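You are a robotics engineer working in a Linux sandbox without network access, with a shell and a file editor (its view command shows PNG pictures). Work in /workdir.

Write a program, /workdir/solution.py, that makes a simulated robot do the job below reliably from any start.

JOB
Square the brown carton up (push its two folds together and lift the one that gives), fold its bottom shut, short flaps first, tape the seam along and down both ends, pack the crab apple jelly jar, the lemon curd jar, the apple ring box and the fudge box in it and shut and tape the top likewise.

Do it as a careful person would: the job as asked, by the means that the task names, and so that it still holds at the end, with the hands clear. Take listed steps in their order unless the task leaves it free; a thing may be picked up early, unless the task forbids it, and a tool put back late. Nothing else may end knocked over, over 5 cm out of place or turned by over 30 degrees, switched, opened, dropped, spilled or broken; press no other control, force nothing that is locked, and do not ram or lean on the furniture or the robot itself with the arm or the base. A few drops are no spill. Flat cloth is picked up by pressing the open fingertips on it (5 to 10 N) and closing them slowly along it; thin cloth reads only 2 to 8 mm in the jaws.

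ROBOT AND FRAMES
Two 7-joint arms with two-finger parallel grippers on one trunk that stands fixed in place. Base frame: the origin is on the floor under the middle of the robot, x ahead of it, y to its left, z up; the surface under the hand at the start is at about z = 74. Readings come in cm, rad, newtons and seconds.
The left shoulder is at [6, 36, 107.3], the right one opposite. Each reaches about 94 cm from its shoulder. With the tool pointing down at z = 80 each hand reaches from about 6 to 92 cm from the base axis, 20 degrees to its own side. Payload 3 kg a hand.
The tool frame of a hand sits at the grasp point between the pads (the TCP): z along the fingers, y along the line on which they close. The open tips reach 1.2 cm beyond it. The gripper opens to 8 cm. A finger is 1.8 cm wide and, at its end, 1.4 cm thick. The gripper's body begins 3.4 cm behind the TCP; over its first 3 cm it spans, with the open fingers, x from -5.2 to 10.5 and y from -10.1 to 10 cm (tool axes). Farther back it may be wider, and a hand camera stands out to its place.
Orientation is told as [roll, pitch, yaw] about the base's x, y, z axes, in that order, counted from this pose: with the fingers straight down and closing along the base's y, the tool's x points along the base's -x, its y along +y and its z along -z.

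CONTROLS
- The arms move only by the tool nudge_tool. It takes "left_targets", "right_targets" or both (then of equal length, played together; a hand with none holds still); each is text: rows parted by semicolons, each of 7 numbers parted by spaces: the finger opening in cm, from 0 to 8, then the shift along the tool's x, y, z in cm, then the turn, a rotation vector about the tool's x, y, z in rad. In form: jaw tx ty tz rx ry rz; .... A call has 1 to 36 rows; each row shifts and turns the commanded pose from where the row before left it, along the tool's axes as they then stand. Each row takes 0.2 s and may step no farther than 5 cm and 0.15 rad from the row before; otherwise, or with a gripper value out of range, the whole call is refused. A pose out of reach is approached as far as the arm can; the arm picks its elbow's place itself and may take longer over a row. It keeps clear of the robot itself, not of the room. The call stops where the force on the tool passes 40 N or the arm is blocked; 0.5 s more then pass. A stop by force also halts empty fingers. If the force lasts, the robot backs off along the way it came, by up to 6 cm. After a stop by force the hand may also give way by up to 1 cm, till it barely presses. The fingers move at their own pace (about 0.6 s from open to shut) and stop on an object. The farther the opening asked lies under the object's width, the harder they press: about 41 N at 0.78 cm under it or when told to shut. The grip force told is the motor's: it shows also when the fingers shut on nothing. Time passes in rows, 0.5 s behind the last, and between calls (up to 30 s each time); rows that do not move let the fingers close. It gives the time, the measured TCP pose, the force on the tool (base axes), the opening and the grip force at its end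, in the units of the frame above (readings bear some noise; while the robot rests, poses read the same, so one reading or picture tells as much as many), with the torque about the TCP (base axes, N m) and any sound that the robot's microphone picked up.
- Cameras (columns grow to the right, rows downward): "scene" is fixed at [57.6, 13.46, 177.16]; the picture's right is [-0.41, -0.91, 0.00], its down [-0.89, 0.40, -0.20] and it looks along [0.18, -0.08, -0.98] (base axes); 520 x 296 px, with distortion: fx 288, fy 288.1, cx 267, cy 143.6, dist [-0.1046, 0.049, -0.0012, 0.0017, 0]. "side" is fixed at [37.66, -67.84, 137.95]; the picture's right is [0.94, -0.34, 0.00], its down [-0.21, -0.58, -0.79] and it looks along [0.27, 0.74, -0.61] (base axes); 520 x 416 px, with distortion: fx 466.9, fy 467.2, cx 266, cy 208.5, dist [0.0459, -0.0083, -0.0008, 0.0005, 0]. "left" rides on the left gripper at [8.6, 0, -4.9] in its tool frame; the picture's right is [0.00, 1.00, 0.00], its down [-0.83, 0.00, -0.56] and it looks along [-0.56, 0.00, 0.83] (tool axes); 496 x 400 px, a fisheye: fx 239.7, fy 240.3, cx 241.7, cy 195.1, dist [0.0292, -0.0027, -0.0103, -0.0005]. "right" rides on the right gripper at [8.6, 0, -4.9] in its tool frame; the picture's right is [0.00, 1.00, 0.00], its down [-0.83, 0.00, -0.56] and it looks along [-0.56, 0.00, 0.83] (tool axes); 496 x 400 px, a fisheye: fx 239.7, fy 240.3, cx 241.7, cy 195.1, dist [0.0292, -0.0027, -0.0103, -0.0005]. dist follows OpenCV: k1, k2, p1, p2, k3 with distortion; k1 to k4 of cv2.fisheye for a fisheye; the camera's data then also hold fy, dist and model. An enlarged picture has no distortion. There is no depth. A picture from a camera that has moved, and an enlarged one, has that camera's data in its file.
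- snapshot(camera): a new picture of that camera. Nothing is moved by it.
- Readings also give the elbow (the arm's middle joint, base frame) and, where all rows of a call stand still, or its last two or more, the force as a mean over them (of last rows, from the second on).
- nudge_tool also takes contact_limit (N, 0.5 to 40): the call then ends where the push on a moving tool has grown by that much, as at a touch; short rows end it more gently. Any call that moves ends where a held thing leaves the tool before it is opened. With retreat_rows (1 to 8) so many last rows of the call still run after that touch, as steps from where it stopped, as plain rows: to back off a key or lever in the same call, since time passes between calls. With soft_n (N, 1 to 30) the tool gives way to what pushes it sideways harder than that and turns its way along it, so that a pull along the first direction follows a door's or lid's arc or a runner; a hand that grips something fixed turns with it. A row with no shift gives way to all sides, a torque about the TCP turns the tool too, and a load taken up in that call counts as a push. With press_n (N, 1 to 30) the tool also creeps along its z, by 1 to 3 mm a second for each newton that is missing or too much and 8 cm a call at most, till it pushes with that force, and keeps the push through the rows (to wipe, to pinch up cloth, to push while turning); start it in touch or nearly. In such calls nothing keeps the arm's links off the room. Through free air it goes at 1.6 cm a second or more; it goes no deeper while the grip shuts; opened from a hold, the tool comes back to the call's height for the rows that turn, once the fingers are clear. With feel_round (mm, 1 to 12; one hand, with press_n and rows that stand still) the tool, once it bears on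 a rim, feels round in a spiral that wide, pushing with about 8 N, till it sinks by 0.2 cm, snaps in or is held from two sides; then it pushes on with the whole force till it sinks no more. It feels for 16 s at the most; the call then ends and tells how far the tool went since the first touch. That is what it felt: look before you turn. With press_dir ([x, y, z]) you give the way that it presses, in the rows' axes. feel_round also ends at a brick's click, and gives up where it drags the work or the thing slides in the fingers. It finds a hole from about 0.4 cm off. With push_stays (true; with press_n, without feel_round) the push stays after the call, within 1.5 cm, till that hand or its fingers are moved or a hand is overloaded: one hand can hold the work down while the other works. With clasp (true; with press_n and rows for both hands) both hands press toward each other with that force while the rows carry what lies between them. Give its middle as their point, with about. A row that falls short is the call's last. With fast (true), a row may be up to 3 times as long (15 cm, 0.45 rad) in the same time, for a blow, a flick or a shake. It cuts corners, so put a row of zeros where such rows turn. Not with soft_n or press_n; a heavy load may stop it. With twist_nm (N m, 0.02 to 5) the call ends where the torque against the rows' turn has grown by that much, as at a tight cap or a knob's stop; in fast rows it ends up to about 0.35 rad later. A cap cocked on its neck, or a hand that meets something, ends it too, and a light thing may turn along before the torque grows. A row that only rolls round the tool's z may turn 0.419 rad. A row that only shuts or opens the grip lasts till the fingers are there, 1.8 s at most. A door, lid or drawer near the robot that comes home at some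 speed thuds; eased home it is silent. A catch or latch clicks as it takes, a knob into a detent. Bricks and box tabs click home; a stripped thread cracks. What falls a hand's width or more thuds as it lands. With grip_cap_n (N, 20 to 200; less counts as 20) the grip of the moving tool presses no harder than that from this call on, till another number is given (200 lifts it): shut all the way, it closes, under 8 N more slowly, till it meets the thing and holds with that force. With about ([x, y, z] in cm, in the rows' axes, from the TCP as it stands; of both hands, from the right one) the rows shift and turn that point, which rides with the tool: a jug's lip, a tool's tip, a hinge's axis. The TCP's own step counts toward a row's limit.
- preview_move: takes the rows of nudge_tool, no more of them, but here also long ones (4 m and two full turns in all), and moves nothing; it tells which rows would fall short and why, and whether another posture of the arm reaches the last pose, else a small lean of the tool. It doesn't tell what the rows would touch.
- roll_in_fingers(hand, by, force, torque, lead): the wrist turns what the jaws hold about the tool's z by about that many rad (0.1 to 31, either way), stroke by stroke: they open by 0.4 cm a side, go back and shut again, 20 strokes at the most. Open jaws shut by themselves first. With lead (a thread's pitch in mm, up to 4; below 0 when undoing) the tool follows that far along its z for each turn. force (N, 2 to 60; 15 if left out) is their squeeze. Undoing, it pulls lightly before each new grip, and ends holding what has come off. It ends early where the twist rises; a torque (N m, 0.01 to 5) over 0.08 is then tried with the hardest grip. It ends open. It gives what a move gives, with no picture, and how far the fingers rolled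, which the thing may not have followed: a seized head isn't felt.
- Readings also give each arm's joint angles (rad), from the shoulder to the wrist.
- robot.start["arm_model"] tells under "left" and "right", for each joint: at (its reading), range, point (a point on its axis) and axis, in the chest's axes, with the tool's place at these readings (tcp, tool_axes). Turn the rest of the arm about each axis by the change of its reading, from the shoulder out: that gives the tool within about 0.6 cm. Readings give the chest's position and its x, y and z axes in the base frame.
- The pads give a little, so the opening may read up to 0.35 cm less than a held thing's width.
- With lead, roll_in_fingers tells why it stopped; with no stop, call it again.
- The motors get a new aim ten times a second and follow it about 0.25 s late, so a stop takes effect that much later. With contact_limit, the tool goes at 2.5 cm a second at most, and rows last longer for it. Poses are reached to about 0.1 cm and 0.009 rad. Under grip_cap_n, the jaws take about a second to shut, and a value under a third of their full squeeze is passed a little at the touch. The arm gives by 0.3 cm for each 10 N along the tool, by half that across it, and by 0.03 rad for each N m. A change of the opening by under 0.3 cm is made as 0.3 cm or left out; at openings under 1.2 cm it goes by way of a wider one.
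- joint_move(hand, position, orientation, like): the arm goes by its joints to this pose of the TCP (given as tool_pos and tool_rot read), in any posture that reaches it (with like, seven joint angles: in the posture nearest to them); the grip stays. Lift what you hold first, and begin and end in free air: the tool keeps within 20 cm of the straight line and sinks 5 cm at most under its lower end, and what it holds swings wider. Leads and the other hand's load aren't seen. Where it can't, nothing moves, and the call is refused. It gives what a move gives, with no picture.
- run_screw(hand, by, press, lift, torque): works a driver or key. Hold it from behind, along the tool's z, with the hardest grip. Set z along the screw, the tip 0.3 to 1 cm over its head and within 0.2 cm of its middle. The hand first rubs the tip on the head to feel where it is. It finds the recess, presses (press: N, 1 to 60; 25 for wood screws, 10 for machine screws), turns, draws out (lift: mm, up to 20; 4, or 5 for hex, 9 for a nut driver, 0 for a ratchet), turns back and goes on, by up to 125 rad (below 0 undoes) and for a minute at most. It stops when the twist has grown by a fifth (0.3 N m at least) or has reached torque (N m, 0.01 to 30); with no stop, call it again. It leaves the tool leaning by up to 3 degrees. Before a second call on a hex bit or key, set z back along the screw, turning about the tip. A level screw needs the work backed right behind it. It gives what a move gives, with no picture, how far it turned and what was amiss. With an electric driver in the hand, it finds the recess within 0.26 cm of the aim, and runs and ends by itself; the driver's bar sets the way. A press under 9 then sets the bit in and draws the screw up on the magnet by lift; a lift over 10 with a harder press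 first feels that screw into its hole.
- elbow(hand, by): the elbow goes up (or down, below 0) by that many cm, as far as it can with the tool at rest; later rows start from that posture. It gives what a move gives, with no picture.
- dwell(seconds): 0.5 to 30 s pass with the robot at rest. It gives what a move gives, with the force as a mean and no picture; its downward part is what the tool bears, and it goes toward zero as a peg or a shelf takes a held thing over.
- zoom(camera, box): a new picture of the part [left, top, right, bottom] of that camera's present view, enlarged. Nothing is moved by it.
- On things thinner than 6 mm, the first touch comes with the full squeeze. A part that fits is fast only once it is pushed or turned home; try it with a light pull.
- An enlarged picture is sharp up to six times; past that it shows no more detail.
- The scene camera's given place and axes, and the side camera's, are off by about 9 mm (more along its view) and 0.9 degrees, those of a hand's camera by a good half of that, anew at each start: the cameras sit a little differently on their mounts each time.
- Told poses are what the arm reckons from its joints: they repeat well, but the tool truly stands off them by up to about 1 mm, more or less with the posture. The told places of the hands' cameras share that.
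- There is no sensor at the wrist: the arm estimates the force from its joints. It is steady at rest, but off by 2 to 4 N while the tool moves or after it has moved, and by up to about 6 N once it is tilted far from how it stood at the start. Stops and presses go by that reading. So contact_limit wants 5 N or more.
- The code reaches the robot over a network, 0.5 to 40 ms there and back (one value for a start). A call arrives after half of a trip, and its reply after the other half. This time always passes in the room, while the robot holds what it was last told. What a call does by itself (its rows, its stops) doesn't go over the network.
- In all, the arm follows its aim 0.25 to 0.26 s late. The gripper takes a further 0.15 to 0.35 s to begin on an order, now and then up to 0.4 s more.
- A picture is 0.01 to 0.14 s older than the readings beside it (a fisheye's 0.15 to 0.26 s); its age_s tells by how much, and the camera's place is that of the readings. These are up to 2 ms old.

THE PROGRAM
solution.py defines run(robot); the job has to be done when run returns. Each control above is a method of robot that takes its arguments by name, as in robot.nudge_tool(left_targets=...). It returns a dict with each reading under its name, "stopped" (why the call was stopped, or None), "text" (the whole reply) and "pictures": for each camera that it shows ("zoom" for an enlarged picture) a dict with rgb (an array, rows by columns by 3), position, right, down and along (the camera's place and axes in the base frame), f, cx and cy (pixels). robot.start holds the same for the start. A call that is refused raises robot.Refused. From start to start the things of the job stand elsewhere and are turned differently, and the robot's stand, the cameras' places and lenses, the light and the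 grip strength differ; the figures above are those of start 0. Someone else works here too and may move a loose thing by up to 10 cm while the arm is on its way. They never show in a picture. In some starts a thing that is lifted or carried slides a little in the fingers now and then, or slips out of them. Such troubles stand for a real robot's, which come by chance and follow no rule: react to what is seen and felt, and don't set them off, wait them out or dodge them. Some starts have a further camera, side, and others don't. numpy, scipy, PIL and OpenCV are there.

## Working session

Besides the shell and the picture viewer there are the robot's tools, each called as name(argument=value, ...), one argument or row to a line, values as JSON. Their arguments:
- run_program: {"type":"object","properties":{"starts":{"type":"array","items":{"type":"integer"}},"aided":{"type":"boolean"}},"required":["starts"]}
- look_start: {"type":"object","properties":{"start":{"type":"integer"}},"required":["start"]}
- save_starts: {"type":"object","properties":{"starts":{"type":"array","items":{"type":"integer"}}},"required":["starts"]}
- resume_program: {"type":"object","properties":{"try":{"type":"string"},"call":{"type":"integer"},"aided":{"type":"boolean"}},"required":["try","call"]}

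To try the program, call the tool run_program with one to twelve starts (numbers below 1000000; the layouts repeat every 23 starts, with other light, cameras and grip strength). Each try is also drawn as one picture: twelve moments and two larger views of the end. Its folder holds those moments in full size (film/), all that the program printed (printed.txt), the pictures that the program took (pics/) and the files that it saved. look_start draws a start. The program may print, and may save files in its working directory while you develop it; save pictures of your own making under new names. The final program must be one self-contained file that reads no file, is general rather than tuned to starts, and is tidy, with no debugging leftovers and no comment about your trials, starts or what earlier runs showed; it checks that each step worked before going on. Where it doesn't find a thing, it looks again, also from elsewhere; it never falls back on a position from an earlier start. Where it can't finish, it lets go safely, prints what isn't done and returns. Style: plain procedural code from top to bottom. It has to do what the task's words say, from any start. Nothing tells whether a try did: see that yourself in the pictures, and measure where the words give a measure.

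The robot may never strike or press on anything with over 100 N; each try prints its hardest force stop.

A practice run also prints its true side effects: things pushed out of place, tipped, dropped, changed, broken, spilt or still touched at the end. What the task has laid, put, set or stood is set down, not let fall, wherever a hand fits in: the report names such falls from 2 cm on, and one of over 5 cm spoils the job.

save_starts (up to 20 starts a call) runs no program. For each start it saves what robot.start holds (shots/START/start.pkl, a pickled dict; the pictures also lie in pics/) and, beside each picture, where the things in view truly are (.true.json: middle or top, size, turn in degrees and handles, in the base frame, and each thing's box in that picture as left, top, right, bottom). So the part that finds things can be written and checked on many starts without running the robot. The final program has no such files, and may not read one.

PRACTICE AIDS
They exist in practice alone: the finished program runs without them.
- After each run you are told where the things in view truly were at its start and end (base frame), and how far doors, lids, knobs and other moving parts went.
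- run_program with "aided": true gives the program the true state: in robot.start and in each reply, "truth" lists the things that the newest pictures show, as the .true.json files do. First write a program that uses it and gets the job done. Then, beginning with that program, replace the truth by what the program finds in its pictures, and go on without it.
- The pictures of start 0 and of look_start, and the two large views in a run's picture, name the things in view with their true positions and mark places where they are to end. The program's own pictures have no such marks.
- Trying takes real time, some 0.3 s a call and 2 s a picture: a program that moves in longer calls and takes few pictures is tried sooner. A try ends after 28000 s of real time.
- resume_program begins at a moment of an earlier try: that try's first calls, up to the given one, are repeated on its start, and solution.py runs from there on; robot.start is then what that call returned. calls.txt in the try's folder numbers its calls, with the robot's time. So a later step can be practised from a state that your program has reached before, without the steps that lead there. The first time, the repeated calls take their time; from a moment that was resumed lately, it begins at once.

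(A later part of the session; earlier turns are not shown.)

```bash
cd /workdir; cat src/b_vision.py src/b2_find.py
```

```text
# ---------------------------------------------------------------- pictures

FOCAL, CENTRE, SIZE = 280.0, np.array([400.0, 190.0]), (800, 350)
SIGHT = 13.0                # a view is aimed so far above its camera's axis, which keeps the fingers out of it
CAMERA_AT, CAMERA_TILT = np.array([8.6, 0.0, -4.9]), 34.0
PIXELS = np.dstack([*((np.mgrid[:SIZE[1], :SIZE[0]][::-1] - CENTRE[:, None, None]) / FOCAL), np.ones(SIZE[::-1])])
RIM = 0.12                  # the card's edges show so much farther out than its folds
MOUNT = {hand: np.zeros(6) for hand in HANDS}       # by how much each camera is off its told place and axes


def make_view(hand, picture):
    """A hand camera's picture without its distortion, with its hues measured against the table's."""
    tilt = rot([1, 0, 0], SIGHT)
    ray = PIXELS @ tilt.T
    spread = np.hypot(ray[..., 0], ray[..., 1]) + 1e-9
    angle = np.arctan2(spread, ray[..., 2])
    scale = angle * np.polyval([*picture['dist'][::-1], 1], angle ** 2) / spread
    rgb = cv2.remap(picture['rgb'].astype(np.float32), np.float32(ray[..., 0] * scale * picture['f'] + picture['cx']),
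                    np.float32(ray[..., 1] * scale * picture['fy'] + picture['cy']), cv2.INTER_CUBIC)
    rgb = cv2.GaussianBlur(np.maximum(rgb, 0), (0, 0), 0.7)
    view = dict(hand=hand, rgb=rgb, eye=np.array(picture['position']),
                axes=tilt.T @ np.array([picture['right'], picture['down'], picture['along']]))
    level = np.log(cv2.GaussianBlur(rgb, (0, 0), 1.0) + 6)
    hue = level[..., [0, 2]] - level[..., [1]]
    x, y = on_plane(view, 0)
    green = (x > 58) & (x < 90) & (abs(y) < 55) & (hue.max(axis=2) < -0.05)
    if green.sum() > 3000:
        S['green', hand] = np.median(hue[green], axis=0), np.median(rgb[green, 1])
    view['red'], view['blue'] = np.moveaxis(hue - S['green', hand][0], 2, 0)
    view['light'] = rgb.max(axis=2)
    view['shade'] = np.clip(1 - view['light'] / S['green', hand][1], 0, 0.6)
    return view


def camera(view, mount=None):
    mount = MOUNT[view['hand']] if mount is None else mount
    return view['eye'] + mount[:3] @ view['axes'], Rot.from_rotvec(np.radians(mount[3:])).as_matrix() @ view['axes']


def project(view, points, mount=None):
    eye, axes = camera(view, mount)
    seen = (points - eye) @ axes.T
    return seen[..., :2] / np.maximum(seen[..., 2:], 0.5) * FOCAL + CENTRE


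def on_plane(view, height):
    """For each pixel, the x and y that it shows at a height over the table."""
    eye, axes = camera(view)
    ray = PIXELS @ axes
    return np.moveaxis(eye[:2] + ray[..., :2] * (TABLE + height - eye[2]) / np.minimum(ray[..., 2:], -1e-3), 2, 0)


def sample(image, pixels):
    pixels = np.float32(pixels)
    return cv2.remap(np.float32(image), pixels[..., 0], pixels[..., 1], cv2.INTER_LINEAR)


# ---------------------------------------------------------------- models: lists of prisms, each as its two end faces

def block(origin, axes, *spans):
    (x0, x1), (y0, y1), (z0, z1) = spans
    return origin + np.array([[[x0, y0, z], [x1, y0, z], [x1, y1, z], [x0, y1, z]] for z in (z0, z1)]) @ np.array(axes)


def drum(origin, axes, centre, radius, span):
    ring = np.arange(0, 360, 18)
    return origin + np.array([np.column_stack([centre[0] + radius * cos(ring), centre[1] + radius * sin(ring), ring * 0 + z])
                              for z in span]) @ np.array(axes)


def footing(place):
    return at(place, 0, 0, 0), (heading(place[2]), heading(place[2] + 90), UP)


def carton_walls(origin, along, across, axis, flaps, under):
    """The walls round an axis, with the flaps at the axis' end and at its start folded in by their angles."""
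    corners = [origin + a * LONG / 2 * along + b * SHORT / 2 * across for a, b in ((1, -1), (1, 1), (-1, 1), (-1, -1), (1, -1))]
    solids, thick = [], (-CARD / 2, CARD / 2)
    for k, angle in enumerate(flaps):
        run = unit(corners[k + 1] - corners[k])
        out = np.cross(run, axis)
        middle = (corners[k] + corners[k + 1] + CARD * out) / 2
        half, high = (LONG / 2 + RIM, WALL / 2) if k % 2 else (SHORT / 2 + RIM, WALL / 2 - STEP)
        solids.append(block(middle, (run, out, axis), (-half, half), thick, (-high, high)))
        for end, fold in ((axis, angle), (-axis, under)):
            solids.append(block(middle + high * end, (run, out * cos(fold) + end * sin(fold), end * cos(fold) - out * sin(fold)),
                                (SLOT - half, half - SLOT), thick, (0, FLAP + 2 * RIM)))
    return solids


def lying_carton(q):
    """The carton on a long wall: the place of its middle and the angle by which it is opened."""
    along = heading(q[2])
    across = UP * sin(q[3]) - along * cos(q[3])
    return carton_walls(at(q, 0, 0, CARD + SHORT / 2 * sin(q[3])), along, across, np.cross(along, UP), [0] * 4, 0)


def upright_carton(q, hinge):
    """The carton on its open or its shut flaps: its place, its skew and the angles of its upper flaps."""
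    origin = at(q, 0, 0, hinge + RIM - WALL / 2)
    return carton_walls(origin, heading(q[2]), heading(q[2] + 90 + q[3]), UP, q[4:], 0 if hinge == ON_FLAPS else 90)


def good_model(q, size):
    """A standing jar, a lying jar or a box."""
    (origin, axes), (length, width, height) = footing(q), size
    if width == length:
        return [drum(origin, axes, (0, 0), width / 2 - 0.13, (0.15, height))]
    if width == height:
        return [drum(origin, np.roll(axes, -1, axis=0), (0, width / 2), width / 2 - 0.13, (-length / 2, length / 2))]
    return [block(origin, axes, (-length / 2, length / 2), (-width / 2, width / 2), (0, height))]


def gun_model(origin, axes):
    return [block(origin, axes, (-6, 7), (-1.1, 1.1), (-1.5, 1.5)), drum(origin, axes, ROLL_AT, 3.8, (2.3, 2.5)),
            drum(origin, axes, ROLL_AT, 5.5, (-2.4, 2.4)), drum(origin, axes, ROLLER_AT, ROLLER, (-2.5, 2.5))]


def gun_frame(q):
    """The origin and axes of the gun in any attitude, from its place, height, pitch and roll; or of many at once."""
    return q[..., [0, 1, 3]] + TABLE * UP, Rot.from_euler('ZYX', q[..., [2, 4, 5]], degrees=True).inv().as_matrix()


def fallen_gun(q):
    origin, axes = gun_frame(q)
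    plate = [[[x, y, z] for x, y in ((5.4, -1.7), (24, -3.8), (16.3, 4), (5.4, 4))] for z in (-2.9, -2.6)]
    return gun_model(origin, axes) + [origin + np.array(plate) @ axes]


def lying_gun(q):
    return gun_model(at(q, 0, 0, GUN_AXIS), footing(q)[1])


# ---------------------------------------------------------------- fitting models to views

def silhouette(view, solids, shrink=1):
    mask = np.zeros((SIZE[1] // shrink, SIZE[0] // shrink), np.uint8)
    for solid in solids:
        pixels = np.clip((project(view, solid.reshape(-1, 3)) + 0.5) / shrink - 0.5, -2000, 2000)
        cv2.fillConvexPoly(mask, cv2.convexHull(np.int32(pixels * 8)), 1, shift=3)
    return mask > 0


def cover(views, scores, model, q, steps):
    """Change the model's numbers in ever finer steps until its silhouettes cover the most score."""
    scores = [cv2.resize(np.float32(score), (SIZE[0] // 2, SIZE[1] // 2), interpolation=cv2.INTER_AREA) for score in scores]

    def worth(numbers):
        solids = model(numbers)
        return sum(score[silhouette(view, solids, 2)].sum() for view, score in zip(views, scores))

    q = np.array(q, float)
    best = worth(q)
    for scale in (1, 0.5, 0.25, 0.12):
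        for _ in range(8):
            before = best
            for change in np.vstack([np.diag(steps), -np.diag(steps)]) * scale:
                if change.any() and (value := worth(q + change)) > best:
                    q, best = q + change, value
            if best == before:
                break
    return q, best


def visible(view, points, solids):
    """Which of the points lie in the view with none of the solids before them."""
    eye, pixels = camera(view)[0], project(view, points)
    seen = np.all((pixels > 12) & (pixels < np.array(SIZE) - 12), axis=1)
    for solid in solids:
        planes = ConvexHull(solid.reshape(-1, 3)).equations
        rate = (points - eye) @ planes[:, :3].T
        reach = -(planes[:, :3] @ eye + planes[:, 3] + 0.01) / np.where(abs(rate) < 1e-9, 1e-9, rate)
        seen &= np.where(rate < 0, reach, 0).max(axis=1) > np.where(rate >= 0, reach, 1).min(axis=1).clip(None, 1)
    return seen


def edge_points(view, solids):
    """Points on the edges that the view shows, as the two corners that they lie between and their share of the way."""
    corners = np.vstack([solid.reshape(-1, 3) for solid in solids])
    pairs, first = [], 0
    for solid in solids:
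        n = solid.shape[1]
        pairs += [(first + face + k, first + face + (k + 1) % n) for face in (0, n) for k in range(n)]
        pairs += [(first + k, first + n + k) for k in range(n) if n == 4]
        first += 2 * n
    pairs = np.array(pairs)
    counts = np.rint(np.linalg.norm(corners[pairs[:, 0]] - corners[pairs[:, 1]], axis=1) / 0.8).astype(int)
    way = np.concatenate([(np.arange(n) + 0.5) / max(n, 1) for n in counts])[:, None]
    start, end = np.repeat(pairs, counts, axis=0).T
    seen = visible(view, corners[start] * (1 - way) + corners[end] * way, solids)
    return start[seen], end[seen], way[seen]


def square_to(runs):
    return runs[:, ::-1] * [1, -1] / (np.linalg.norm(runs, axis=1, keepdims=True) + 1e-9)


def edge_offsets(view, pixels, normals, sigma):
    """How far along its normal each point lies from the picture's edges nearby, and how sure that is."""
    offsets = np.arange(-math.ceil(2.5 * sigma) - 2, math.ceil(2.5 * sigma) + 3)
    line = pixels[:, None] + offsets[None, :, None] * normals[:, None]
    beside = 1.5 * normals[:, None, ::-1] * [1, -1]
    level = np.log(sum(sample(view['rgb'], line + k * beside) for k in (-1, 0, 1)) / 3 + 20)
    slope = level[:, 2:] - level[:, :-2]
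    mean = slope.mean(axis=2)
    strength = np.sqrt(mean ** 2 + 3 * ((slope - mean[..., None]) ** 2).sum(axis=2))
    before, here, after = strength[:, :-2], strength[:, 1:-1], strength[:, 2:]
    where = offsets[2:-2] + np.clip((before - after) / np.minimum(before - 2 * here + after, -1e-6) / 2, -0.5, 0.5)
    weight = ((here > before) & (here >= after)) * np.minimum(here / 0.25, 1) ** 2 * np.exp(-where ** 2 / (2 * sigma ** 2))
    total = weight.sum(axis=1)
    return (weight * where).sum(axis=1) / (total + 1e-9), total / (total + 0.15)


def fit_edges(views, model, q, doubt, sigmas=(4, 3, 2, 2, 1.4, 1.4, 1, 1), mount=None):
    """Move the model's edges onto those in the views; doubt tells how far each number may be off. Gives the share of edges found too."""
    q, start_q, doubt = np.array(q, float), np.array(q, float), np.array(doubt, float)
    for sigma in sigmas:
        variants = [q] + list(q + 0.01 * np.diag(doubt))
        corners = [np.vstack([solid.reshape(-1, 3) for solid in model(v)]) for v in variants]
        normal_matrix, right_side, found = np.eye(len(q)), (start_q - q) / doubt, []
        for view in views:
            start, end, way = edge_points(view, model(q))
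            if not len(start):
                continue
            pixels = np.array([project(view, c[start] * (1 - way) + c[end] * way, mount and mount(view, v))
                               for c, v in zip(corners, variants)])
            run = project(view, corners[0][start] * (0.99 - way) + corners[0][end] * (way + 0.01), mount and mount(view, q)) - pixels[0]
            normals = square_to(run)
            offset, sure = edge_offsets(view, pixels[0], normals, sigma)
            effect = ((pixels[1:] - pixels[0]) * normals).sum(axis=2) / 0.01
            normal_matrix += effect * sure @ effect.T / (3 * sigma) ** 2
            right_side += effect * sure @ offset / (3 * sigma) ** 2
            found.append(sure)
        q += np.linalg.solve(normal_matrix, right_side) * doubt
    return q, np.concatenate(found).mean() if found else 0.0


# ---------------------------------------------------------------- finding things

GRID = np.dstack([*np.mgrid[40:101, -80:81], np.full((61, 161), TABLE)])      # the table's plane, cm by cm


def view_pose(eye, target):
    sight = np.asarray(target, float) - eye
    r = frame(sight, np.cross(UP, sight)) @ rot([0, 1, 0], CAMERA_TILT - SIGHT)
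    return eye - r @ CAMERA_AT, r


def look(*hands):
    wait(0.5)
    for hand in HANDS:
        if np.linalg.norm(pose(hand)[0] - S['cmd'][hand][0]) > 0.15 and S['jaw'][hand] > 0:
            S['cmd'][hand] = pose(hand)
    return [make_view(h, S['robot'].snapshot(camera=h)['pictures'][h]) for h in hands or HANDS]


def look_round(higher):
    """Views of the whole table, from three places for each hand."""
    views = []
    for eye, target in (((52, 32, 40), (72, 30, 0)), ((66, 28, 32), (71, -2, 0)), ((82, 27, 30), (69, 0, 0))):
        eye, target = np.add(eye, [-higher, higher / 2, TABLE + higher]), np.add(target, [0, higher, TABLE])
        travel({h: within_reach(h, *view_pose(eye * [1, SIDE[h], 1], target * [1, SIDE[h], 1])) for h in HANDS}, 28, jaw=8)
        views += look()
    return views


def look_at(hand, place, height):
    """Views of a place on the table from three sides."""
    views, target = [], at(place, 0, 0, 0)
    for turn in (-55, 0, 55):
        eye = target + height * (UP - 0.55 * heading(bearing(target - shoulder(hand)) + turn))
        travel({hand: within_reach(hand, *view_pose(eye, target))}, height, jaw=8)
        views += look(hand)
    return views


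def coloured(view, colour):
    red, blue = view['red'], view['blue']
    return (view['light'] > 14) & {
        'table': lambda: (red > -0.12) & (red < 0.07 + 0.3 * blue) & (abs(blue) < 0.24),
        'brown': lambda: (red > 0.2) & (red < 0.7) & (blue < -0.02) & (red > 0.15 - 0.3 * blue),
        'orange': lambda: (red > 0.55) & (red < 1.05) & (blue < -0.6) & (red > 0.3 - 0.25 * blue),
        'red': lambda: (red > 0.33) & (red * view['light'] > 32) & (blue > 0.37 - 0.62 * red) & (blue < 0.2 + 0.2 * red),
        'yellow': lambda: (red > 0.07) & (red < 0.17 - 0.25 * blue) & (blue < -0.3),
        'green': lambda: (red < -0.05) & (red < 0.03 + 0.3 * blue) & (blue < -0.13 - 0.5 * view['shade']),
        'purple': lambda: (red > 0.29) & (blue > 0.43) & (blue > 0.7 * red),
    }[colour]()


def over_table(view, height=0, margin=0):
    x, y = on_plane(view, height)
    near, right, left = S['table']
    return (x > near - margin) & (x < near + 42 + margin) & (y > right - margin) & (y < left + margin)


def on_grid(views, masks, height):
    """For each point of the grid, the share of the views seeing it in which it lies in the mask. Near views count most."""
    hits, seen = 0, 0
    for view, mask in zip(views, masks):
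        pixels, weight = project(view, GRID + height * UP), np.linalg.norm(GRID - view['eye'], axis=2) ** -3
        hits = hits + weight * sample(cv2.blur(np.float32(mask), (3, 3)), pixels)
        seen = seen + weight * sample(view['light'] > 3, pixels)
    return hits / np.maximum(seen, 1e-7)


def densest(views, masks, height, radius, count=1):
    """The spots on the table, at a height over it, round which the masks lie densest."""
    density = cv2.GaussianBlur(on_grid(views, masks, height), (0, 0), radius / 2)
    peaks = (density == cv2.dilate(density, np.ones((7, 7)))) & (density >= 0.3 * density.max())
    return GRID[peaks][np.argsort(-density[peaks])[:count], :2]


def find_table(views):
    """The table's near edge and its ends, and how far each point of the grid is from anything but bare table."""
    bare = np.uint8(on_grid(views, [coloured(v, 'table') for v in views], 0) > 0.45)
    _, labels, stats, _ = cv2.connectedComponentsWithStats(cv2.morphologyEx(bare, cv2.MORPH_OPEN, np.ones((3, 3))))
    top = np.isin(labels, [k for k, area in enumerate(stats[:, 4]) if k and area > 400])
    if not top.any():
        raise Failed('the table is not to be seen')
    x, y = np.where(top, GRID[..., 0], 999), np.where(top, GRID[..., 1], np.nan)[22:45]
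    S['table'] = np.percentile(x.min(axis=0)[top.any(axis=0)], 35), np.nanpercentile(np.nanmin(y, axis=1), 20), np.nanpercentile(np.nanmax(y, axis=1), 80)
    S['room'] = cv2.distanceTransform(np.pad(np.uint8(top), 1), cv2.DIST_L2, 5)[1:-1, 1:-1]


def best_cover(views, scores, model, starts, steps):
    return max((cover(views, scores, model, q, steps) for q in starts), key=lambda result: result[1])[0]


def grown(mask, pixels):
    return cv2.dilate(np.uint8(mask), np.ones((2 * pixels + 1,) * 2)) > 0


def share(masks, areas):
    return sum((mask & area).sum() for mask, area in zip(masks, areas)) / max(sum(area.sum() for area in areas), 400)


def share_of(views, masks, solids):
    return share(masks, [silhouette(view, solids) for view in views])


def find_gun(views):
    """The gun is known by its red parts: the handle and the hub of the roll."""
    def red_parts(q):
        return lying_gun([*(q[:2] - (rot(UP, q[2]) @ ROLL_AT)[:2]), q[2]])[:2]

    red = [coloured(v, 'red') & over_table(v, 4) for v in views]
    starts = [[*hub, yaw] for hub in densest(views, red, 5, 6, 3) for yaw in range(-80, 81, 20)]
    place = best_cover(views, [np.where(mask, 1.0, -0.5) for mask in red], red_parts, starts, [1, 1, 5])
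    place[:2] -= (rot(UP, place[2]) @ ROLL_AT)[:2]
    place, _ = fit_edges(views, lying_gun, place, [0.5, 0.5, 2])
    return place if min(share_of(views, red, [part]) for part in lying_gun(place)[:2]) > 0.45 else None


def find_fallen_gun(views):
    """Search among all places and attitudes for the red handle with the roll at its end, then for the side on which the gun lies."""
    def worth(many):
        origins, axes = gun_frame(many)
        return sum(sample(image, project(view, origins[:, None] + points @ axes)).mean(axis=1)
                   for points, images in ((handle, reds), (roll, scores)) for view, image in zip(views, images))

    handle = np.array([[x, y, z] for x in (-5.5, -2, 1.5, 5) for y, z in ((0.6, 1), (-0.6, -1))])
    roll = np.array([ROLL_AT + 4.7 * heading(angle) + z * UP for angle in range(0, 360, 90) for z in (-2, 2)])
    red = [coloured(v, 'red') for v in views]
    reds = [cv2.GaussianBlur(np.float32(mask), (0, 0), 2) for mask in red]
    scores = [np.where(mask | coloured(v, 'orange'), 1.0, -1.0 * coloured(v, 'table')) for v, mask in zip(views, red)]
    heights, steps, chance = np.arange(2, 26, 1.5), np.array([1, 1, 5, 1, 5, 15]), np.random.default_rng(0)
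    redness = np.array([on_grid(views, red, height) for height in heights])
    level, *cell = np.unravel_index(chance.choice(np.argsort(-redness, axis=None)[:600], 30000), redness.shape)
    many = chance.uniform([0, 0, -180, 0, -25, 0], [0, 0, 180, 0, 60, 360], (30000, 6))
    many[:, :2], many[:, 3] = GRID[tuple(cell)][:, :2], heights[level]
    for spread in (1.2, 0.8, 0.6, 0.4, 0.3, 0.2, 0):
        many = many[np.argsort(-worth(many))[:200]].repeat(30, axis=0) + chance.normal(0, spread * steps, (6000, 6))
    fits = []
    for side in (0, 90, 180, 270):
        q, covered = cover(views, scores, fallen_gun, [*many[0, :5], side], steps)
        q, found = fit_edges(views, fallen_gun, q, steps / 2)
        print('   side', np.round(q, 1), round(found, 2), round(share_of(views, red, fallen_gun(q)[:1]), 2), covered)  # DEV
        if found > 0.35 and share_of(views, red, fallen_gun(q)[:1]) > 0.45:
            fits.append((found * covered, q))
    return max(fits, key=lambda fit: fit[0])[1] if fits else None


def own_colour(name, view):
    """Where a view shows a good's colour, with its lettering and pattern filled in."""
    return binary_fill_holes(cv2.morphologyEx(np.uint8(coloured(view, GOODS[name]['colour'])), cv2.MORPH_CLOSE, np.ones((5, 5))))


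def sizes(name):
    """A good's length, width and height as it stands; one that may have fallen can lie on any of its sides."""
    length, width, height = size = GOODS[name]['size']
    if name not in S['fallen']:
        return [S['size'][name]]
    return {size, (max(length, height), min(length, height), width), (max(width, height), min(width, height), length)}


def find_good(name, views):
    """A good is a patch of its colour and shape that ends at its outline."""
    def model(q):
        return good_model(q, size)

    own = telling = [own_colour(name, v) for v in views]
    if GOODS[name]['colour'] == 'red':
        gun = find_gun(views)
        gun = lying_gun(S['at'][GUN] if gun is None else gun)
        telling = [mask & ~grown(silhouette(v, gun), 4) for v, mask in zip(views, own)]
    bare = [(coloured(v, 'table') | ~grown(~coloured(v, 'brown'), 3)) & ~mask for v, mask in zip(views, own)]
    scores = [np.where(mask, 1.0, np.where(other, -1.0, 0.1)) for mask, other in zip(telling, bare)]
    middles = densest(views, [mask & over_table(v, 3, 3) for v, mask in zip(views, telling)], S['size'][name][2] * 0.6, 4, 4)
    found, best = None, 0
    for middle, size in itertools.product(middles, sizes(name)):
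        turn = 0 if size[0] == size[1] else 12
        place = best_cover(views, scores, model, [[*middle, yaw] for yaw in range(0, 180, 45 if turn else 180)], [1, 1, turn])
        place, _ = fit_edges(views, model, place, [0.3, 0.3, 4], sigmas=(3, 2, 2, 1.4))
        inside = [silhouette(v, model(place)) for v in views]
        around = [silhouette(v, good_model(place, np.add(size, [5, 5, 1]))) & ~grown(area, 2) for v, area in zip(views, inside)]
        worth = sum(score[area].sum() for score, area in zip(scores, inside))
        S.setdefault('shares', []).append(np.round([*place[:2], share(telling, inside), share(bare, inside), share(telling, around), worth, _, *size], 2).tolist())  # DEV
        if worth > best and share(telling, inside) > 0.22 + share(telling, around) and share(bare, inside) < 0.18:
            found, best, S['size'][name] = place, worth, size
    return found


def locate(name, views):
    """Find the gun or a good in the views, or else by looking round the table."""
    for higher in tries('the %s is not to be found' % name, 4):
        if higher:
            views = look_round(3 * higher)
        if higher > 1 and name in S['at']:
            S['fallen'].add(name)
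        place = find_good(name, views) if name != GUN else find_fallen_gun(views) if name in S['fallen'] else find_gun(views)
        if place is not None:
            S['at'][name] = place
            return place


def is_packed(name, views, q):
    length, width, height = S['size'][name]
    inside = block(*footing(q), (-LONG / 2, LONG / 2), (-SHORT / 2, SHORT / 2), (height, height + 0.5))
    print('packed', name, share_of(views, [own_colour(name, v) for v in views], [inside]) * LONG * SHORT / length / width)
    return share_of(views, [own_colour(name, v) for v in views], [inside]) * LONG * SHORT > 0.22 * length * width


def carton_scores(views):
    scores = []
    for view in views:
        card = coloured(view, 'brown') | coloured(view, 'orange')
        scores.append(np.where(card, over_table(view), np.where(coloured(view, 'table'), -1.0, -0.3)))
    return scores


def calibrate(views):
    """Find the flat carton and, from how it looks from all sides, how each camera sits on its hand."""
    def model(q):
        return lying_carton([*q[:3], FLAT])

    def mount(view, q):
        return q[3:9] if view['hand'] == 'left' else q[9:]

    middle = densest(views, [coloured(v, 'brown') & over_table(v) for v in views], 1, 16)[0]
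    place = best_cover(views, carton_scores(views), model, [[*middle, yaw] for yaw in (60, 90, 120)], [2, 2, 6])
    q, found = fit_edges(views, model, [*place, *np.zeros(12)], [1, 1, 2] + [0.4] * 12, (7, 6, 5, 4, 3, 3, 2, 2, 1.4, 1.4, 1, 1), mount)
    MOUNT.update(left=q[3:9], right=q[9:])
    return np.array([*q[:3], FLAT]), found + agreement(views, model(q)) - 1


def flap_angle(views, scores, q, hinge, k):
    """Try one flap at all angles and give that at which its rim lies on edges and its face on card."""
    angles = np.arange(-96, 91, 3)
    others = [solid for n, solid in enumerate(upright_carton(q, hinge)) if n != 3 * k + 1]
    flaps = np.array([upright_carton([*q[:4 + k], angle, *q[5 + k:]], hinge)[3 * k + 1] for angle in angles])
    root, tip = (flaps[:, :, :2] + flaps[:, :, :1:-1]).transpose(1, 2, 0, 3) / 2
    way = np.linspace(0.15, 0.9, 10)[:, None, None]
    rim, ahead = (np.concatenate([a + (b - a) * t for a, b in ((root[0], tip[0]), (root[1], tip[1]), tip)]).reshape(-1, 3)
                  for t in (way, way + 0.01))
    worth = np.zeros(len(angles))
    for view, score in zip(views, scores):
        pixels = project(view, rim)
        sure = edge_offsets(view, pixels, square_to(project(view, ahead) - pixels), 1.6)[1]
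        worth += (visible(view, rim, others) * (sure - 0.4)).reshape(-1, len(angles)).sum(axis=0)
        left = np.where(silhouette(view, others, 2), 0, score[::2, ::2])
        worth += [left[silhouette(view, [flap], 2)].sum() / 100 for flap in flaps]
    return angles[(worth - 2.0 * (abs(angles - q[4 + k]) > 12)).argmax()]


def agreement(views, solids):
    """How well a model of the carton fits: the share of it that shows card, less the card on the table that it leaves out."""
    inside = [silhouette(view, solids) for view in views]
    halo = [grown(area, 20) & ~area for area in inside]
    scores = carton_scores(views)
    wrong = sum((area & (score == -1)).sum() + (ring & (score == 1)).sum() for area, ring, score in zip(inside, halo, scores))
    return 1 - wrong / max(sum(area.sum() for area in inside), 1)


def find_carton(views, guess, hinge):
    """Fit the carton from a guess on. Gives its numbers and how well they fit."""
    def model(q):
        return upright_carton(q, hinge) if hinge else lying_carton(q)

    scores = carton_scores(views)
    steps, doubt = ([2, 2, 6, 0, 0, 0, 0, 0], [0.5, 0.5, 2, 2, 5, 5, 5, 5]) if hinge else ([2, 2, 6, 10], [0.5, 0.5, 2, 3])
    q = guess
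    for _ in range(3):
        q, found = fit_edges(views, model, cover(views, scores, model, q, steps)[0], doubt)
        scanned = q.copy()
        for k in (1, 3, 0, 2) if hinge else ():
            scanned[4 + k] = flap_angle(views, scores, scanned, hinge, k)
        if abs(scanned - q).max() < 8:
            break
        q = scanned
    return q, found + agreement(views, model(q)) - 1


def is_taped(views, q, hinge):
    """Whether, along the seam and down each end, both halves of the tape's track differ from the card beside it."""
    def contrast(view, a, z, run):
        points = np.array([[at(q, a, b + db, hinge + z) + d * run for db in (-0.3, 0, 0.3) for d in (-0.5, 0, 0.5)] for b in (-1.1, -3.9, 1.1, 3.9)])
        level = np.log(sample(view['rgb'], project(view, points)).mean(axis=1) + 20)
        return np.linalg.norm(level[::2] - level[1::2], axis=1).min()

    seam = [max(contrast(view, a, CARD, heading(q[2])) for view in views) for a in range(-9, 10)]
    ends = [np.median([contrast(view, side * (LONG / 2 + CARD), -z, UP) for z in (2.0, 2.6, 3.2)]) for side, view in zip((1, -1), views)]
    print('tape', np.round(min(seam), 2), np.round(ends, 2))
    return min(seam) > 0.2 and min(ends) > 0.09
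```

```bash
cd /workdir; sed -n 1,400p src/c_steps.py
```

```text
# ---------------------------------------------------------------- looking at the carton

def top_of(q, hinge):
    return hinge + FLAP * cos(min(np.abs(q[4:]))) if hinge else 1 + SHORT * sin(q[3])


def eyes(place, top):
    """Both cameras on a carton, so that between them they see both ends and both sides."""
    target, height = at(place, 0, 0, top / 2), 26 + 0.6 * top
    return {h: within_reach(h, *view_pose(at(place, 0, 0, height) + away, target))
            for h, away in (('left', 28 * heading(np.interp(place[2], [45, 80], [72, 88]))), ('right', 26 * heading(-126)))}


def see(*guesses):
    """Look at the carton. Each guess is its numbers and how it stands; the one that fits best is given, fitted."""
    for higher in tries('the carton is not to be made out'):
        if higher:
            views = look_round(3 * higher)
            middle = densest(views, [coloured(v, 'brown') & over_table(v, 6) for v in views], 6, 16)[0]
            fits = [(*find_carton(views, [*middle, q[2] + turn, *q[3:]], hinge), hinge) for q, hinge in guesses for turn in (0, -45, 45)]
            q, _, hinge = max(fits, key=lambda fit: fit[1])
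            guesses = [(q, hinge), *guesses]
        top = max(top_of(*guess) for guess in guesses)
        travel(eyes(guesses[0][0], top), top + 7)
        S['views'] = look()
        q, merit, hinge = max(((*find_carton(S['views'], *guess), guess[1]) for guess in guesses), key=lambda fit: fit[1])
        if merit > 0.33:
            S['carton'] = q
            return q, hinge


def see_again(hinge, *guesses):
    return see(*[(guess, hinge) for guess in guesses])[0]


def with_flaps(q, shorts=None, longs=None):
    q = np.array([*q, 0, 0, 0, 0, 0][:8], float)
    if shorts is not None:
        q[[4, 6]] = shorts
    if longs is not None:
        q[[5, 7]] = longs
    return q


def near(place, goal, distance, turn):
    return math.dist(place[:2], goal[:2]) < distance and abs(place[2] - goal[2]) < turn


def station(name):
    """Where the carton is worked on: within reach of both arms and well on the table."""
    return np.array([np.clip(S['table'][0] + 9.5, 67.5, 69), *{'flat': (-19, 90), 'roll': (-11, 90), 'work': (-1, 40)}[name]])


# ---------------------------------------------------------------- the goods

def survey():
    """Find the table and all that is on it. Gives the flat carton."""
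    for higher in tries('the flat carton is not to be found'):
        views = look_round(3 * higher)
        find_table(views)
        flat, merit = calibrate(views)
        if merit > 0.3:
            find_table(views)
            for name in (GUN, *GOODS):
                locate(name, views)
            return flat


def leaning(yaw, lean):
    return rot(heading(yaw - 90), lean) @ down(yaw)


def lean_of(r):
    return round(math.degrees(math.acos(min(1.0, -r[2, 2]))))


def room_for(name, p, r, across):
    """How far the fingers round a good, and the hand's low parts, stay from the gun and the other goods; 3 cm is plenty."""
    solids = lying_gun(S['at'][GUN]) + [good_model(S['at'][other], S['size'][other])[0] for other in GOODS if other != name]
    outlines = [cv2.convexHull(np.float32(solid.reshape(-1, 3)[:, :2])) for solid in solids]
    points = p + np.vstack([UNDERSIDE, [[0, across / 2 + 2, TIP], [0, -across / 2 - 2, TIP]]]) @ r.T
    return min(3.0, *(-cv2.pointPolygonTest(outline, (x, y), True) for outline in outlines for x, y, z in points if z < TABLE + 6.6))


def best_grip(name, depth):
    """The hand's pose on a good's top edge, and the width between its fingers.

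    A good that is far off is taken by its near end with a leaning hand. The fingers may stand askew to it, since it turns as they shut."""
    hand, where, (length, width, height) = GOODS[name]['hand'], S['at'][name], S['size'][name]
    out = bearing(at(where, 0, 0, 0) - shoulder(hand))
    turn = wrap(where[2] - out, 180)
    if length == width:
        ways = [(out + turn, 0, width, 0, abs(turn + 15 * SIDE[hand]) / 100) for turn in range(-90, 91, 10)]
    else:
        ways = [(out + turn, -np.sign(turn) * skew, width, length / 2 - 1.4, skew / 20) for skew in (0, 10, 20, 30)]
        ways.append((out + wrap(turn + 90, 180), 0, length, width / 2 - 1.4, 3 + 1 / (8 - length)))
    grips = []
    for (yaw, skew, across, back, risk), lean in itertools.product(ways, range(0, 43, 6)):
        r = leaning(yaw + skew, lean)
        p = at([*where[:2], yaw], -back * min(lean / 18, 1), 0, height - (1.8 if length > width == height else depth))
        if (p + UNDERSIDE @ r.T)[:, 2].min() > TABLE + 1.6:
            grips.append((room_for(name, p, r, across) - risk - lean / 30 - 6 * max(0.0, stretch(hand, p, r) - 1), p, r, across))
    return max(grips, key=lambda grip: grip[0])[1:]


def pick(name, depth):
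    """Look at a good from close by and take it."""
    hand = GOODS[name]['hand']
    for _ in tries('the %s is not where it was seen' % name, 6):
        if name in S['fallen']:
            if math.dist(S['at'][name][:2], locate(name, look_at(hand, S['at'][name], 27))[:2]) < 12:
                S['fallen'].remove(name)
            continue
        p, r, across = best_grip(name, depth)
        travel({hand: (p + 8 * UP, r)}, 21, jaw=8 if lean_of(r) else min(8.0, across + 2.5))
        locate(name, look(hand))
        p, r, across = best_grip(name, depth)
        if math.dist(p + 8 * UP, pose(hand)[0]) < 2.5:
            break
    go(hand, (p + 4 * UP, r), jaw=8 if lean_of(r) else min(8.0, across + 2.5))
    S['fallen'].add(name)
    approach({hand: [(p, r)]})
    go(hand, jaw=0, grip_cap_n=20)
    log('shut on %s %s lean %.0f yaw %.0f' % (name, across, lean_of(r), bearing(r[:, 1]) - 90))
    if abs(gap(hand) - across) > 0.8:
        go(hand, jaw=8)
        raise Failed('the %s is not between the fingers' % name)
    S['put_back'][hand] = p, r
    go(hand, (p + 3 * UP, r), step=1.5)
    log('picked ' + name)
    return p, r


def carry(name, spot, yaws, height, floor=0.0, lowest=0.0):
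    """Set a good down on a spot, with the hand at one of the yaws. It comes over at a height, and the TCP goes no lower than lowest."""
    def above(z):
        return at([*spot, yaw], -back, 0, z), leaning(yaw, lean_of(r))

    hand = GOODS[name]['hand']
    p, r = pick(name, np.clip(floor + S['size'][name][2] - lowest, 0, 0.7))
    grip, back, across = floor + p[2] - TABLE, math.dist(p[:2], S['at'][name][:2]), gap(hand)
    yaw = max(yaws, key=lambda y: room_for(name, at([*spot, y], -back, 0, grip), leaning(y, lean_of(r)), across) - abs(y) / 100)
    end = max(grip + 0.1, lowest)
    travel({hand: above(grip + height)}, grip + height, step=3)
    approach({hand: [above(end + 2.5)]}, step=1.5)
    go(hand, above(end), step=0.5, contact_limit=14)
    log('put %s %s %s' % (name, S['now']['stopped'], np.round(pose(hand)[0] - above(grip)[0], 2)))
    if not holds(hand) or pose(hand)[0][2] > TABLE + end + 1.8:
        raise Failed('the %s did not come down where it should' % name)
    go(hand, jaw=min(8.0, across + 1.1))
    go(hand, above(end + 4), above(grip + height + 2), step=2)
    S['at'][name] = np.array([*spot, yaw])
    S['fallen'].remove(name)


def put_back(hand, height=26):
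    """Set what a hand holds down where it was taken from."""
    if holds(hand):
        p, r = S['put_back'][hand]
        travel({hand: (p + 7 * UP, r)}, height)
        go(hand, (p + 2.5 * UP, r), step=1.5)
        go(hand, (p, r), step=0.5, contact_limit=10)
        go(hand, jaw=min(8.0, gap(hand) + 3.5))
        go(hand, (p + 14 * UP, r))


def zone(place, half_length, half_width, shift=0.0):
    return [at(place, shift + a * half_length, b * half_width, 0)[:2] for a in (1, -1) for b in (1, -1)]


def park(name, others, *zones):
    """See that a good stands within easy reach, and clear of the work, the gun, the other goods and the zones."""
    hand, free = GOODS[name]['hand'], np.ones(GRID.shape[:2], np.uint8)
    for corners in (*zones, zone(station('roll'), 33, 12), zone(S['at'][GUN], 6, 10.5, 2), *(zone(S['at'][n], 6.5, 6.5) for n in others)):
        cv2.fillConvexPoly(free, cv2.convexHull(np.int32(np.rint(corners - GRID[0, 0, :2])[:, ::-1])), 0)
    room = np.minimum(cv2.distanceTransform(free, cv2.DIST_L2, 5) - 4.5,
                      EASY_REACH - 1 - np.linalg.norm((GRID - shoulder(hand))[..., :2], axis=2))
    way = np.linalg.norm(GRID[..., :2] - S['at'][name][:2], axis=2)
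    if room.flat[way.argmin()] < 0:
        merit = np.minimum(np.minimum(room, S['room'] - 6), 1.5) - way / 100 - 9 * (GRID[..., 1] * SIDE[hand] < 0)
        spot = GRID.reshape(-1, 3)[merit.argmax(), :2]
        print('park', name, np.array(spot), merit.max().round(1))
        for _ in tries('the %s cannot be moved out of the way' % name, 5):
            if attempt(carry, name, spot, range(-60, 61, 20), 8):
                return
            put_back(hand)


def clear_table(flat):
    """Move those goods aside that stand where the carton or the hands will be."""
    names = sorted(GOODS, key=lambda name: S['at'][name][0])
    for n, name in enumerate(names):
        park(name, names[:n], zone(flat, 19, 13) + zone(station('flat'), 19, 13))


def pack(name, q):
    """The hand is longer than the carton leaves room for, so it goes down only until its body is at the end wall's top."""
    hand = GOODS[name]['hand']
    for _ in tries('the %s does not get into the carton' % name, 5):
        rest()
        if math.dist(S['at'][name][:2], shoulder(hand)[:2]) > EASY_REACH + 1.5:
            park(name, [other for other in GOODS if other != name])
        spot, yaw = at(q, *GOODS[name]['spot'], 0), q[2] - 90 * SIDE[hand]
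        if not attempt(carry, name, spot[:2], [yaw], 15, 2 * CARD, ON_BASE - STEP - BODY):
            put_back(hand)
        travel({hand: (spot + 25 * UP, down(yaw))}, 25)
        views = look(hand)
        q = see_again(ON_BASE, q)
        if is_packed(name, views, q):
            return q


# ---------------------------------------------------------------- squaring and moving the carton

def drag(place, goal, top, half):
    """Slide the shut or flat carton to another place with the fingertips of both hands on its top."""
    def hands(side, q):
        lean = 20 if side < 0 and half < 12 else 0
        r = rot(heading(q[2] + 90), -lean) @ down(q[2] + 90 + side * 90)
        return at(q[:3], side * half, 0, top + FINGER * sin(lean) + q[3]) - TIP * r[:, 2], r

    place = place[:3]
    travel({h: hands(SIDE[h], [*place, 2.0]) for h in HANDS}, top + 12, jaw=7)
    both(hands, [[*place, 0.3], [*place, -0.25]], step=0.6)
    log('pressing')
    both(hands, [[*(place + (goal - place) * t), -0.25] for t in np.linspace(0, 1, 9)], step=1.2, turn=0.06)
    both(hands, [[*goal, 1.0], [*goal, 6.0]], step=2)


def carry_by_flap(place, goal, hinge):
    """Slide the open carton to another place by one of its upright long flaps."""
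    def hold(q, z):
        return at(q, 0, -SHORT / 2 - CARD / 2, hinge + FLAP + z), down(q[2])

    place = place[:3]
    rest()
    travel({'right': hold(place, 3)}, hinge + FLAP + 5, jaw=4)
    approach({'right': [hold(place, -1.5)]})
    go('right', jaw=0, grip_cap_n=20)
    go('right', *[hold(place + (goal - place) * t, -1.3) for t in np.linspace(0, 1, 7)], step=1.0, turn=0.06)
    go('right', hold(goal, -1.5))
    go('right', jaw=4)
    go('right', hold(goal, 5))


def open_up(q):
    """The left fingers stop the fold that stays down; the right ones push the other fold in and carry it up and over."""
    along = heading(q[2])
    low_fold = at(q, LONG / 2 + SHORT / 2 * cos(q[3]), 0, 0)

    def stop(angle, push, lift=0.0):
        lean = np.interp(angle, [30, 65], [0, 20])
        z = 0.3 + 2 * FINGER * sin(lean)
        heights, behind = np.array([z, z + 5.5 * cos(lean) + 4.32 * sin(lean)]), np.array([0, 4.32 * cos(lean) - 5.5 * sin(lean)])
        wall = min(0, *(((heights - CARD) * cos(angle) - CARD) / sin(angle) - behind)) if angle > 45 else 0
        r = rot(np.cross(along, UP), -lean) @ down(q[2] - 180)
        return low_fold - (wall + push) * along + (z + lift) * UP - r @ [-FINGER, 0, TIP], r

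    def lift_fold(angle, push, bear=0.0, lift=0.0):
        wall = UP * sin(angle) - along * cos(angle)
        fold = low_fold + 0.37 * UP - LONG * along + SHORT * wall
        r = down(q[2])
        return fold + push * unit(low_fold + CARD * UP - fold) - bear * wall + lift * UP - r @ [-FINGER, 0, TIP], r

    def hands(side, angle):
        push = np.interp(angle, [8, 20, 34], [1.5, 0.7, 0.2])
        return stop(angle, push) if side > 0 else lift_fold(angle, push, np.interp(angle, [30, 70, 80, 92], [0, 0.2, 0.2, 0.55]))

    start = q[3]
    travel({'left': stop(start, -1.5, 1.2), 'right': lift_fold(start, -1.5, lift=1.5)}, 10 + SHORT * sin(start), jaw=6)
    follow({'left': [stop(start, -1.5), hands(1, start)], 'right': [lift_fold(start, -1.5), hands(-1, start)]}, step=0.3)
    log('preloaded')
    both(hands, [*np.arange(start + 2, 91, 2), 92], step=1.0)
    log('opened')
    go('left', shifted('left', 2 * along), step=0.5)
    go('left', shifted('left', along + 8 * UP), shifted('left', 14 * along + 20 * UP))
    go('right', *[lift_fold(angle, 0.2, 0.5) for angle in range(94, 135, 2)], step=1.0)
    log('over')
    wait(4)
    go('right', *[lift_fold(angle, 0.2, np.interp(angle, [90, 120], [0, 0.4])) for angle in range(132, 89, -2)], step=1.0)
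    go('right', shifted('right', 2 * UP), step=0.5)
    go('right', shifted('right', 5 * UP))


def square_up(q):
    q = see_again(LYING, q)
    for _ in tries('the carton does not open', 5):
        if q[3] < 20 and not near(q, station('flat'), 3, 6):
            attempt(drag, q, station('flat'), 0.95, 14)
            q = see_again(LYING, [*station('flat'), FLAT], q)
        else:
            attempt(open_up, q)
            q = see_again(LYING, [*at(q, SHORT / 2 * cos(q[3]), 0, 0)[:2], q[2], 88], q)
            if abs(q[3] - 90) < 9:
                return q


def clasp_pose(place, side, height, roll, apart):
    """Fingertips toward an end wall; the hand is rolled about the carton's length and its wrist is kept off the table."""
    along, lean = heading(place[2]), -12 * cos(roll)
    r = rot(along, roll) @ frame(-side * along, np.cross(-side * along, UP)) @ rot([0, 1, 0], lean)
    return at(place, side * (LONG / 2 + CARD + apart + FINGER * abs(sin(lean))), 0, height) - TIP * r[:, 2], r


def roll_over(place, goal, first, last, start, end):
    """Clasp the end walls at a height, roll the hands from first to last, and set the carton down with the clasp at the end height."""
    def hands(side, q):
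        return clasp_pose(q[0], side, *q[1:])

    place, free, squeeze = place[:3], 19.0, -0.7
    rest(swing=0.1)
    travel({h: hands(SIDE[h], (place, free, -90, 4)) for h in HANDS}, 30, jaw=5)
    both(hands, [(place, free, roll, 4) for roll in np.linspace(-90, first, 4)])
    approach({h: [hands(SIDE[h], (place, start + 1, first, 3)), hands(SIDE[h], (place, start, first, 1))] for h in HANDS})
    both(hands, [(place, start, first, squeeze)], step=0.4)
    log('clasped')
    if (force('left') - force('right')) @ heading(place[2]) < 12:
        raise Failed('the carton is not between the hands')
    both(hands, [(place, 16.5, first, squeeze)], step=1.5)
    both(hands, [(place + (goal - place) * t, 16.5, first + (last - first) * t, squeeze) for t in np.linspace(0, 1, 37)[1:]], turn=0.1)
    log('rolled')
    both(hands, [(goal, end + 1, last, squeeze)], step=1.5)
    both(hands, [(goal, end, last, squeeze), (goal, end, last, 0.6)], step=0.35)
    both(hands, [(goal, end + 0.5, last, 3), (goal, free, last, 4)] + [(goal, free, roll, 4) for roll in np.linspace(last, -90, 5)])


def bring_to_work(q, hinge):
    for _ in tries('the carton cannot be moved to where it is worked on'):
        attempt(carry_by_flap, q, station('work'), hinge)
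        q = see_again(hinge, [*station('work'), *q[3:]], q)
        if near(q, station('work'), 2, 7):
            return q


def stand_up(q):
    """Stand the carton on its top flaps, so that its bottom is up."""
    for _ in tries('the carton cannot be stood up'):
        attempt(roll_over, q, station('roll') + [2, 0, 0], -30, 60, 10.0, ON_FLAPS - WALL / 2)
        q, hinge = see((with_flaps(station('roll')), ON_FLAPS), (q, LYING))
        if hinge == ON_FLAPS:
            return bring_to_work(q, hinge)


def turn_over(q):
    for _ in tries('the carton cannot be turned over', 5):
        if not near(q, station('roll'), 3, 10):
            attempt(drag, q, station('roll'), ON_FLAPS + 0.45, 9)
            q = see_again(ON_FLAPS, [*station('roll'), *q[3:]], q)
        else:
            attempt(roll_over, q, station('roll'), -160, 20, 10.2, 7.3)
            q, hinge = see((with_flaps(station('roll')), ON_BASE), (q, ON_FLAPS))
            if hinge == ON_BASE:
                return bring_to_work(q, hinge)


# ---------------------------------------------------------------- the flaps

def short_flap_pose(place, hinge, side, angle, radius, off=0.0):
    """The outside of one open finger on a short flap, so far from its hinge; the hand stays between the long flaps."""
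    end = [*place[:2], place[2] + 90 - side * 90]
    r = rot(heading(end[2]), -25) @ down(end[2] + 95 + side * 5)
    a = LONG / 2 - radius * sin(angle) + (CARD + off) * cos(angle)
    z = hinge - STEP + radius * cos(angle) + (CARD + off) * sin(angle)
    return at(end, a, -2.0, z) - r @ [-FINGER, np.interp(angle, [90, 100], [5.4, 4.0]), TIP], r


def fold_shorts(q, hinge, most):
    def hands(side, angle):
        return short_flap_pose(q, hinge, side, angle, np.interp(angle, [60, 100], [6.0, 4.3]))

    start = min(q[4], q[6])
    rest()
    travel({h: short_flap_pose(q, hinge, SIDE[h], start, 6.0, 2.0) for h in HANDS}, hinge + FLAP + 5, jaw=8)
    both(hands, np.linspace(start, most, 30), step=0.7)
    wait(12)
    log('shorts down')
    both(hands, np.arange(most, 50, -8), step=1.0)
    follow({h: [shifted(h, 2 * SIDE[h] * heading(q[2]) + 3 * UP), shifted(h, 3 * SIDE[h] * heading(q[2]) + 9 * UP)] for h in HANDS})


def long_flap_tool(place, side, lean):
    return rot(heading(place[2]), -side * lean) @ down(place[2] - side * 90)


def on_long_edge(place, hinge, side, angle, off, along):
    """The ends of the leaning fingers on a long flap's free edge, which folds it without tipping the carton."""
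    r = long_flap_tool(place, side, np.interp(angle, [10, 40], [25, 35]))
    edge = at(place, along, side * (SHORT / 2 - FLAP * sin(angle) + CARD * cos(angle)), hinge + FLAP * cos(angle) + CARD * sin(angle))
    return edge + 0.2 * r[:, 0] - (TIP + off) * r[:, 2], r


def on_long_face(place, hinge, side, angle, radius, off, along, lean=35):
    r = long_flap_tool(place, side, lean)
    normal = side * heading(place[2] + 90) * cos(angle) + UP * sin(angle)
    spot = at(place, along, side * (SHORT / 2 - radius * sin(angle)), hinge + radius * cos(angle))
    return spot + (CARD + off + FINGER * abs(r[:, 0] @ normal)) * normal - TIP * r[:, 2], r


def fold_long(hand, q, hinge):
    side = SIDE[hand]
```

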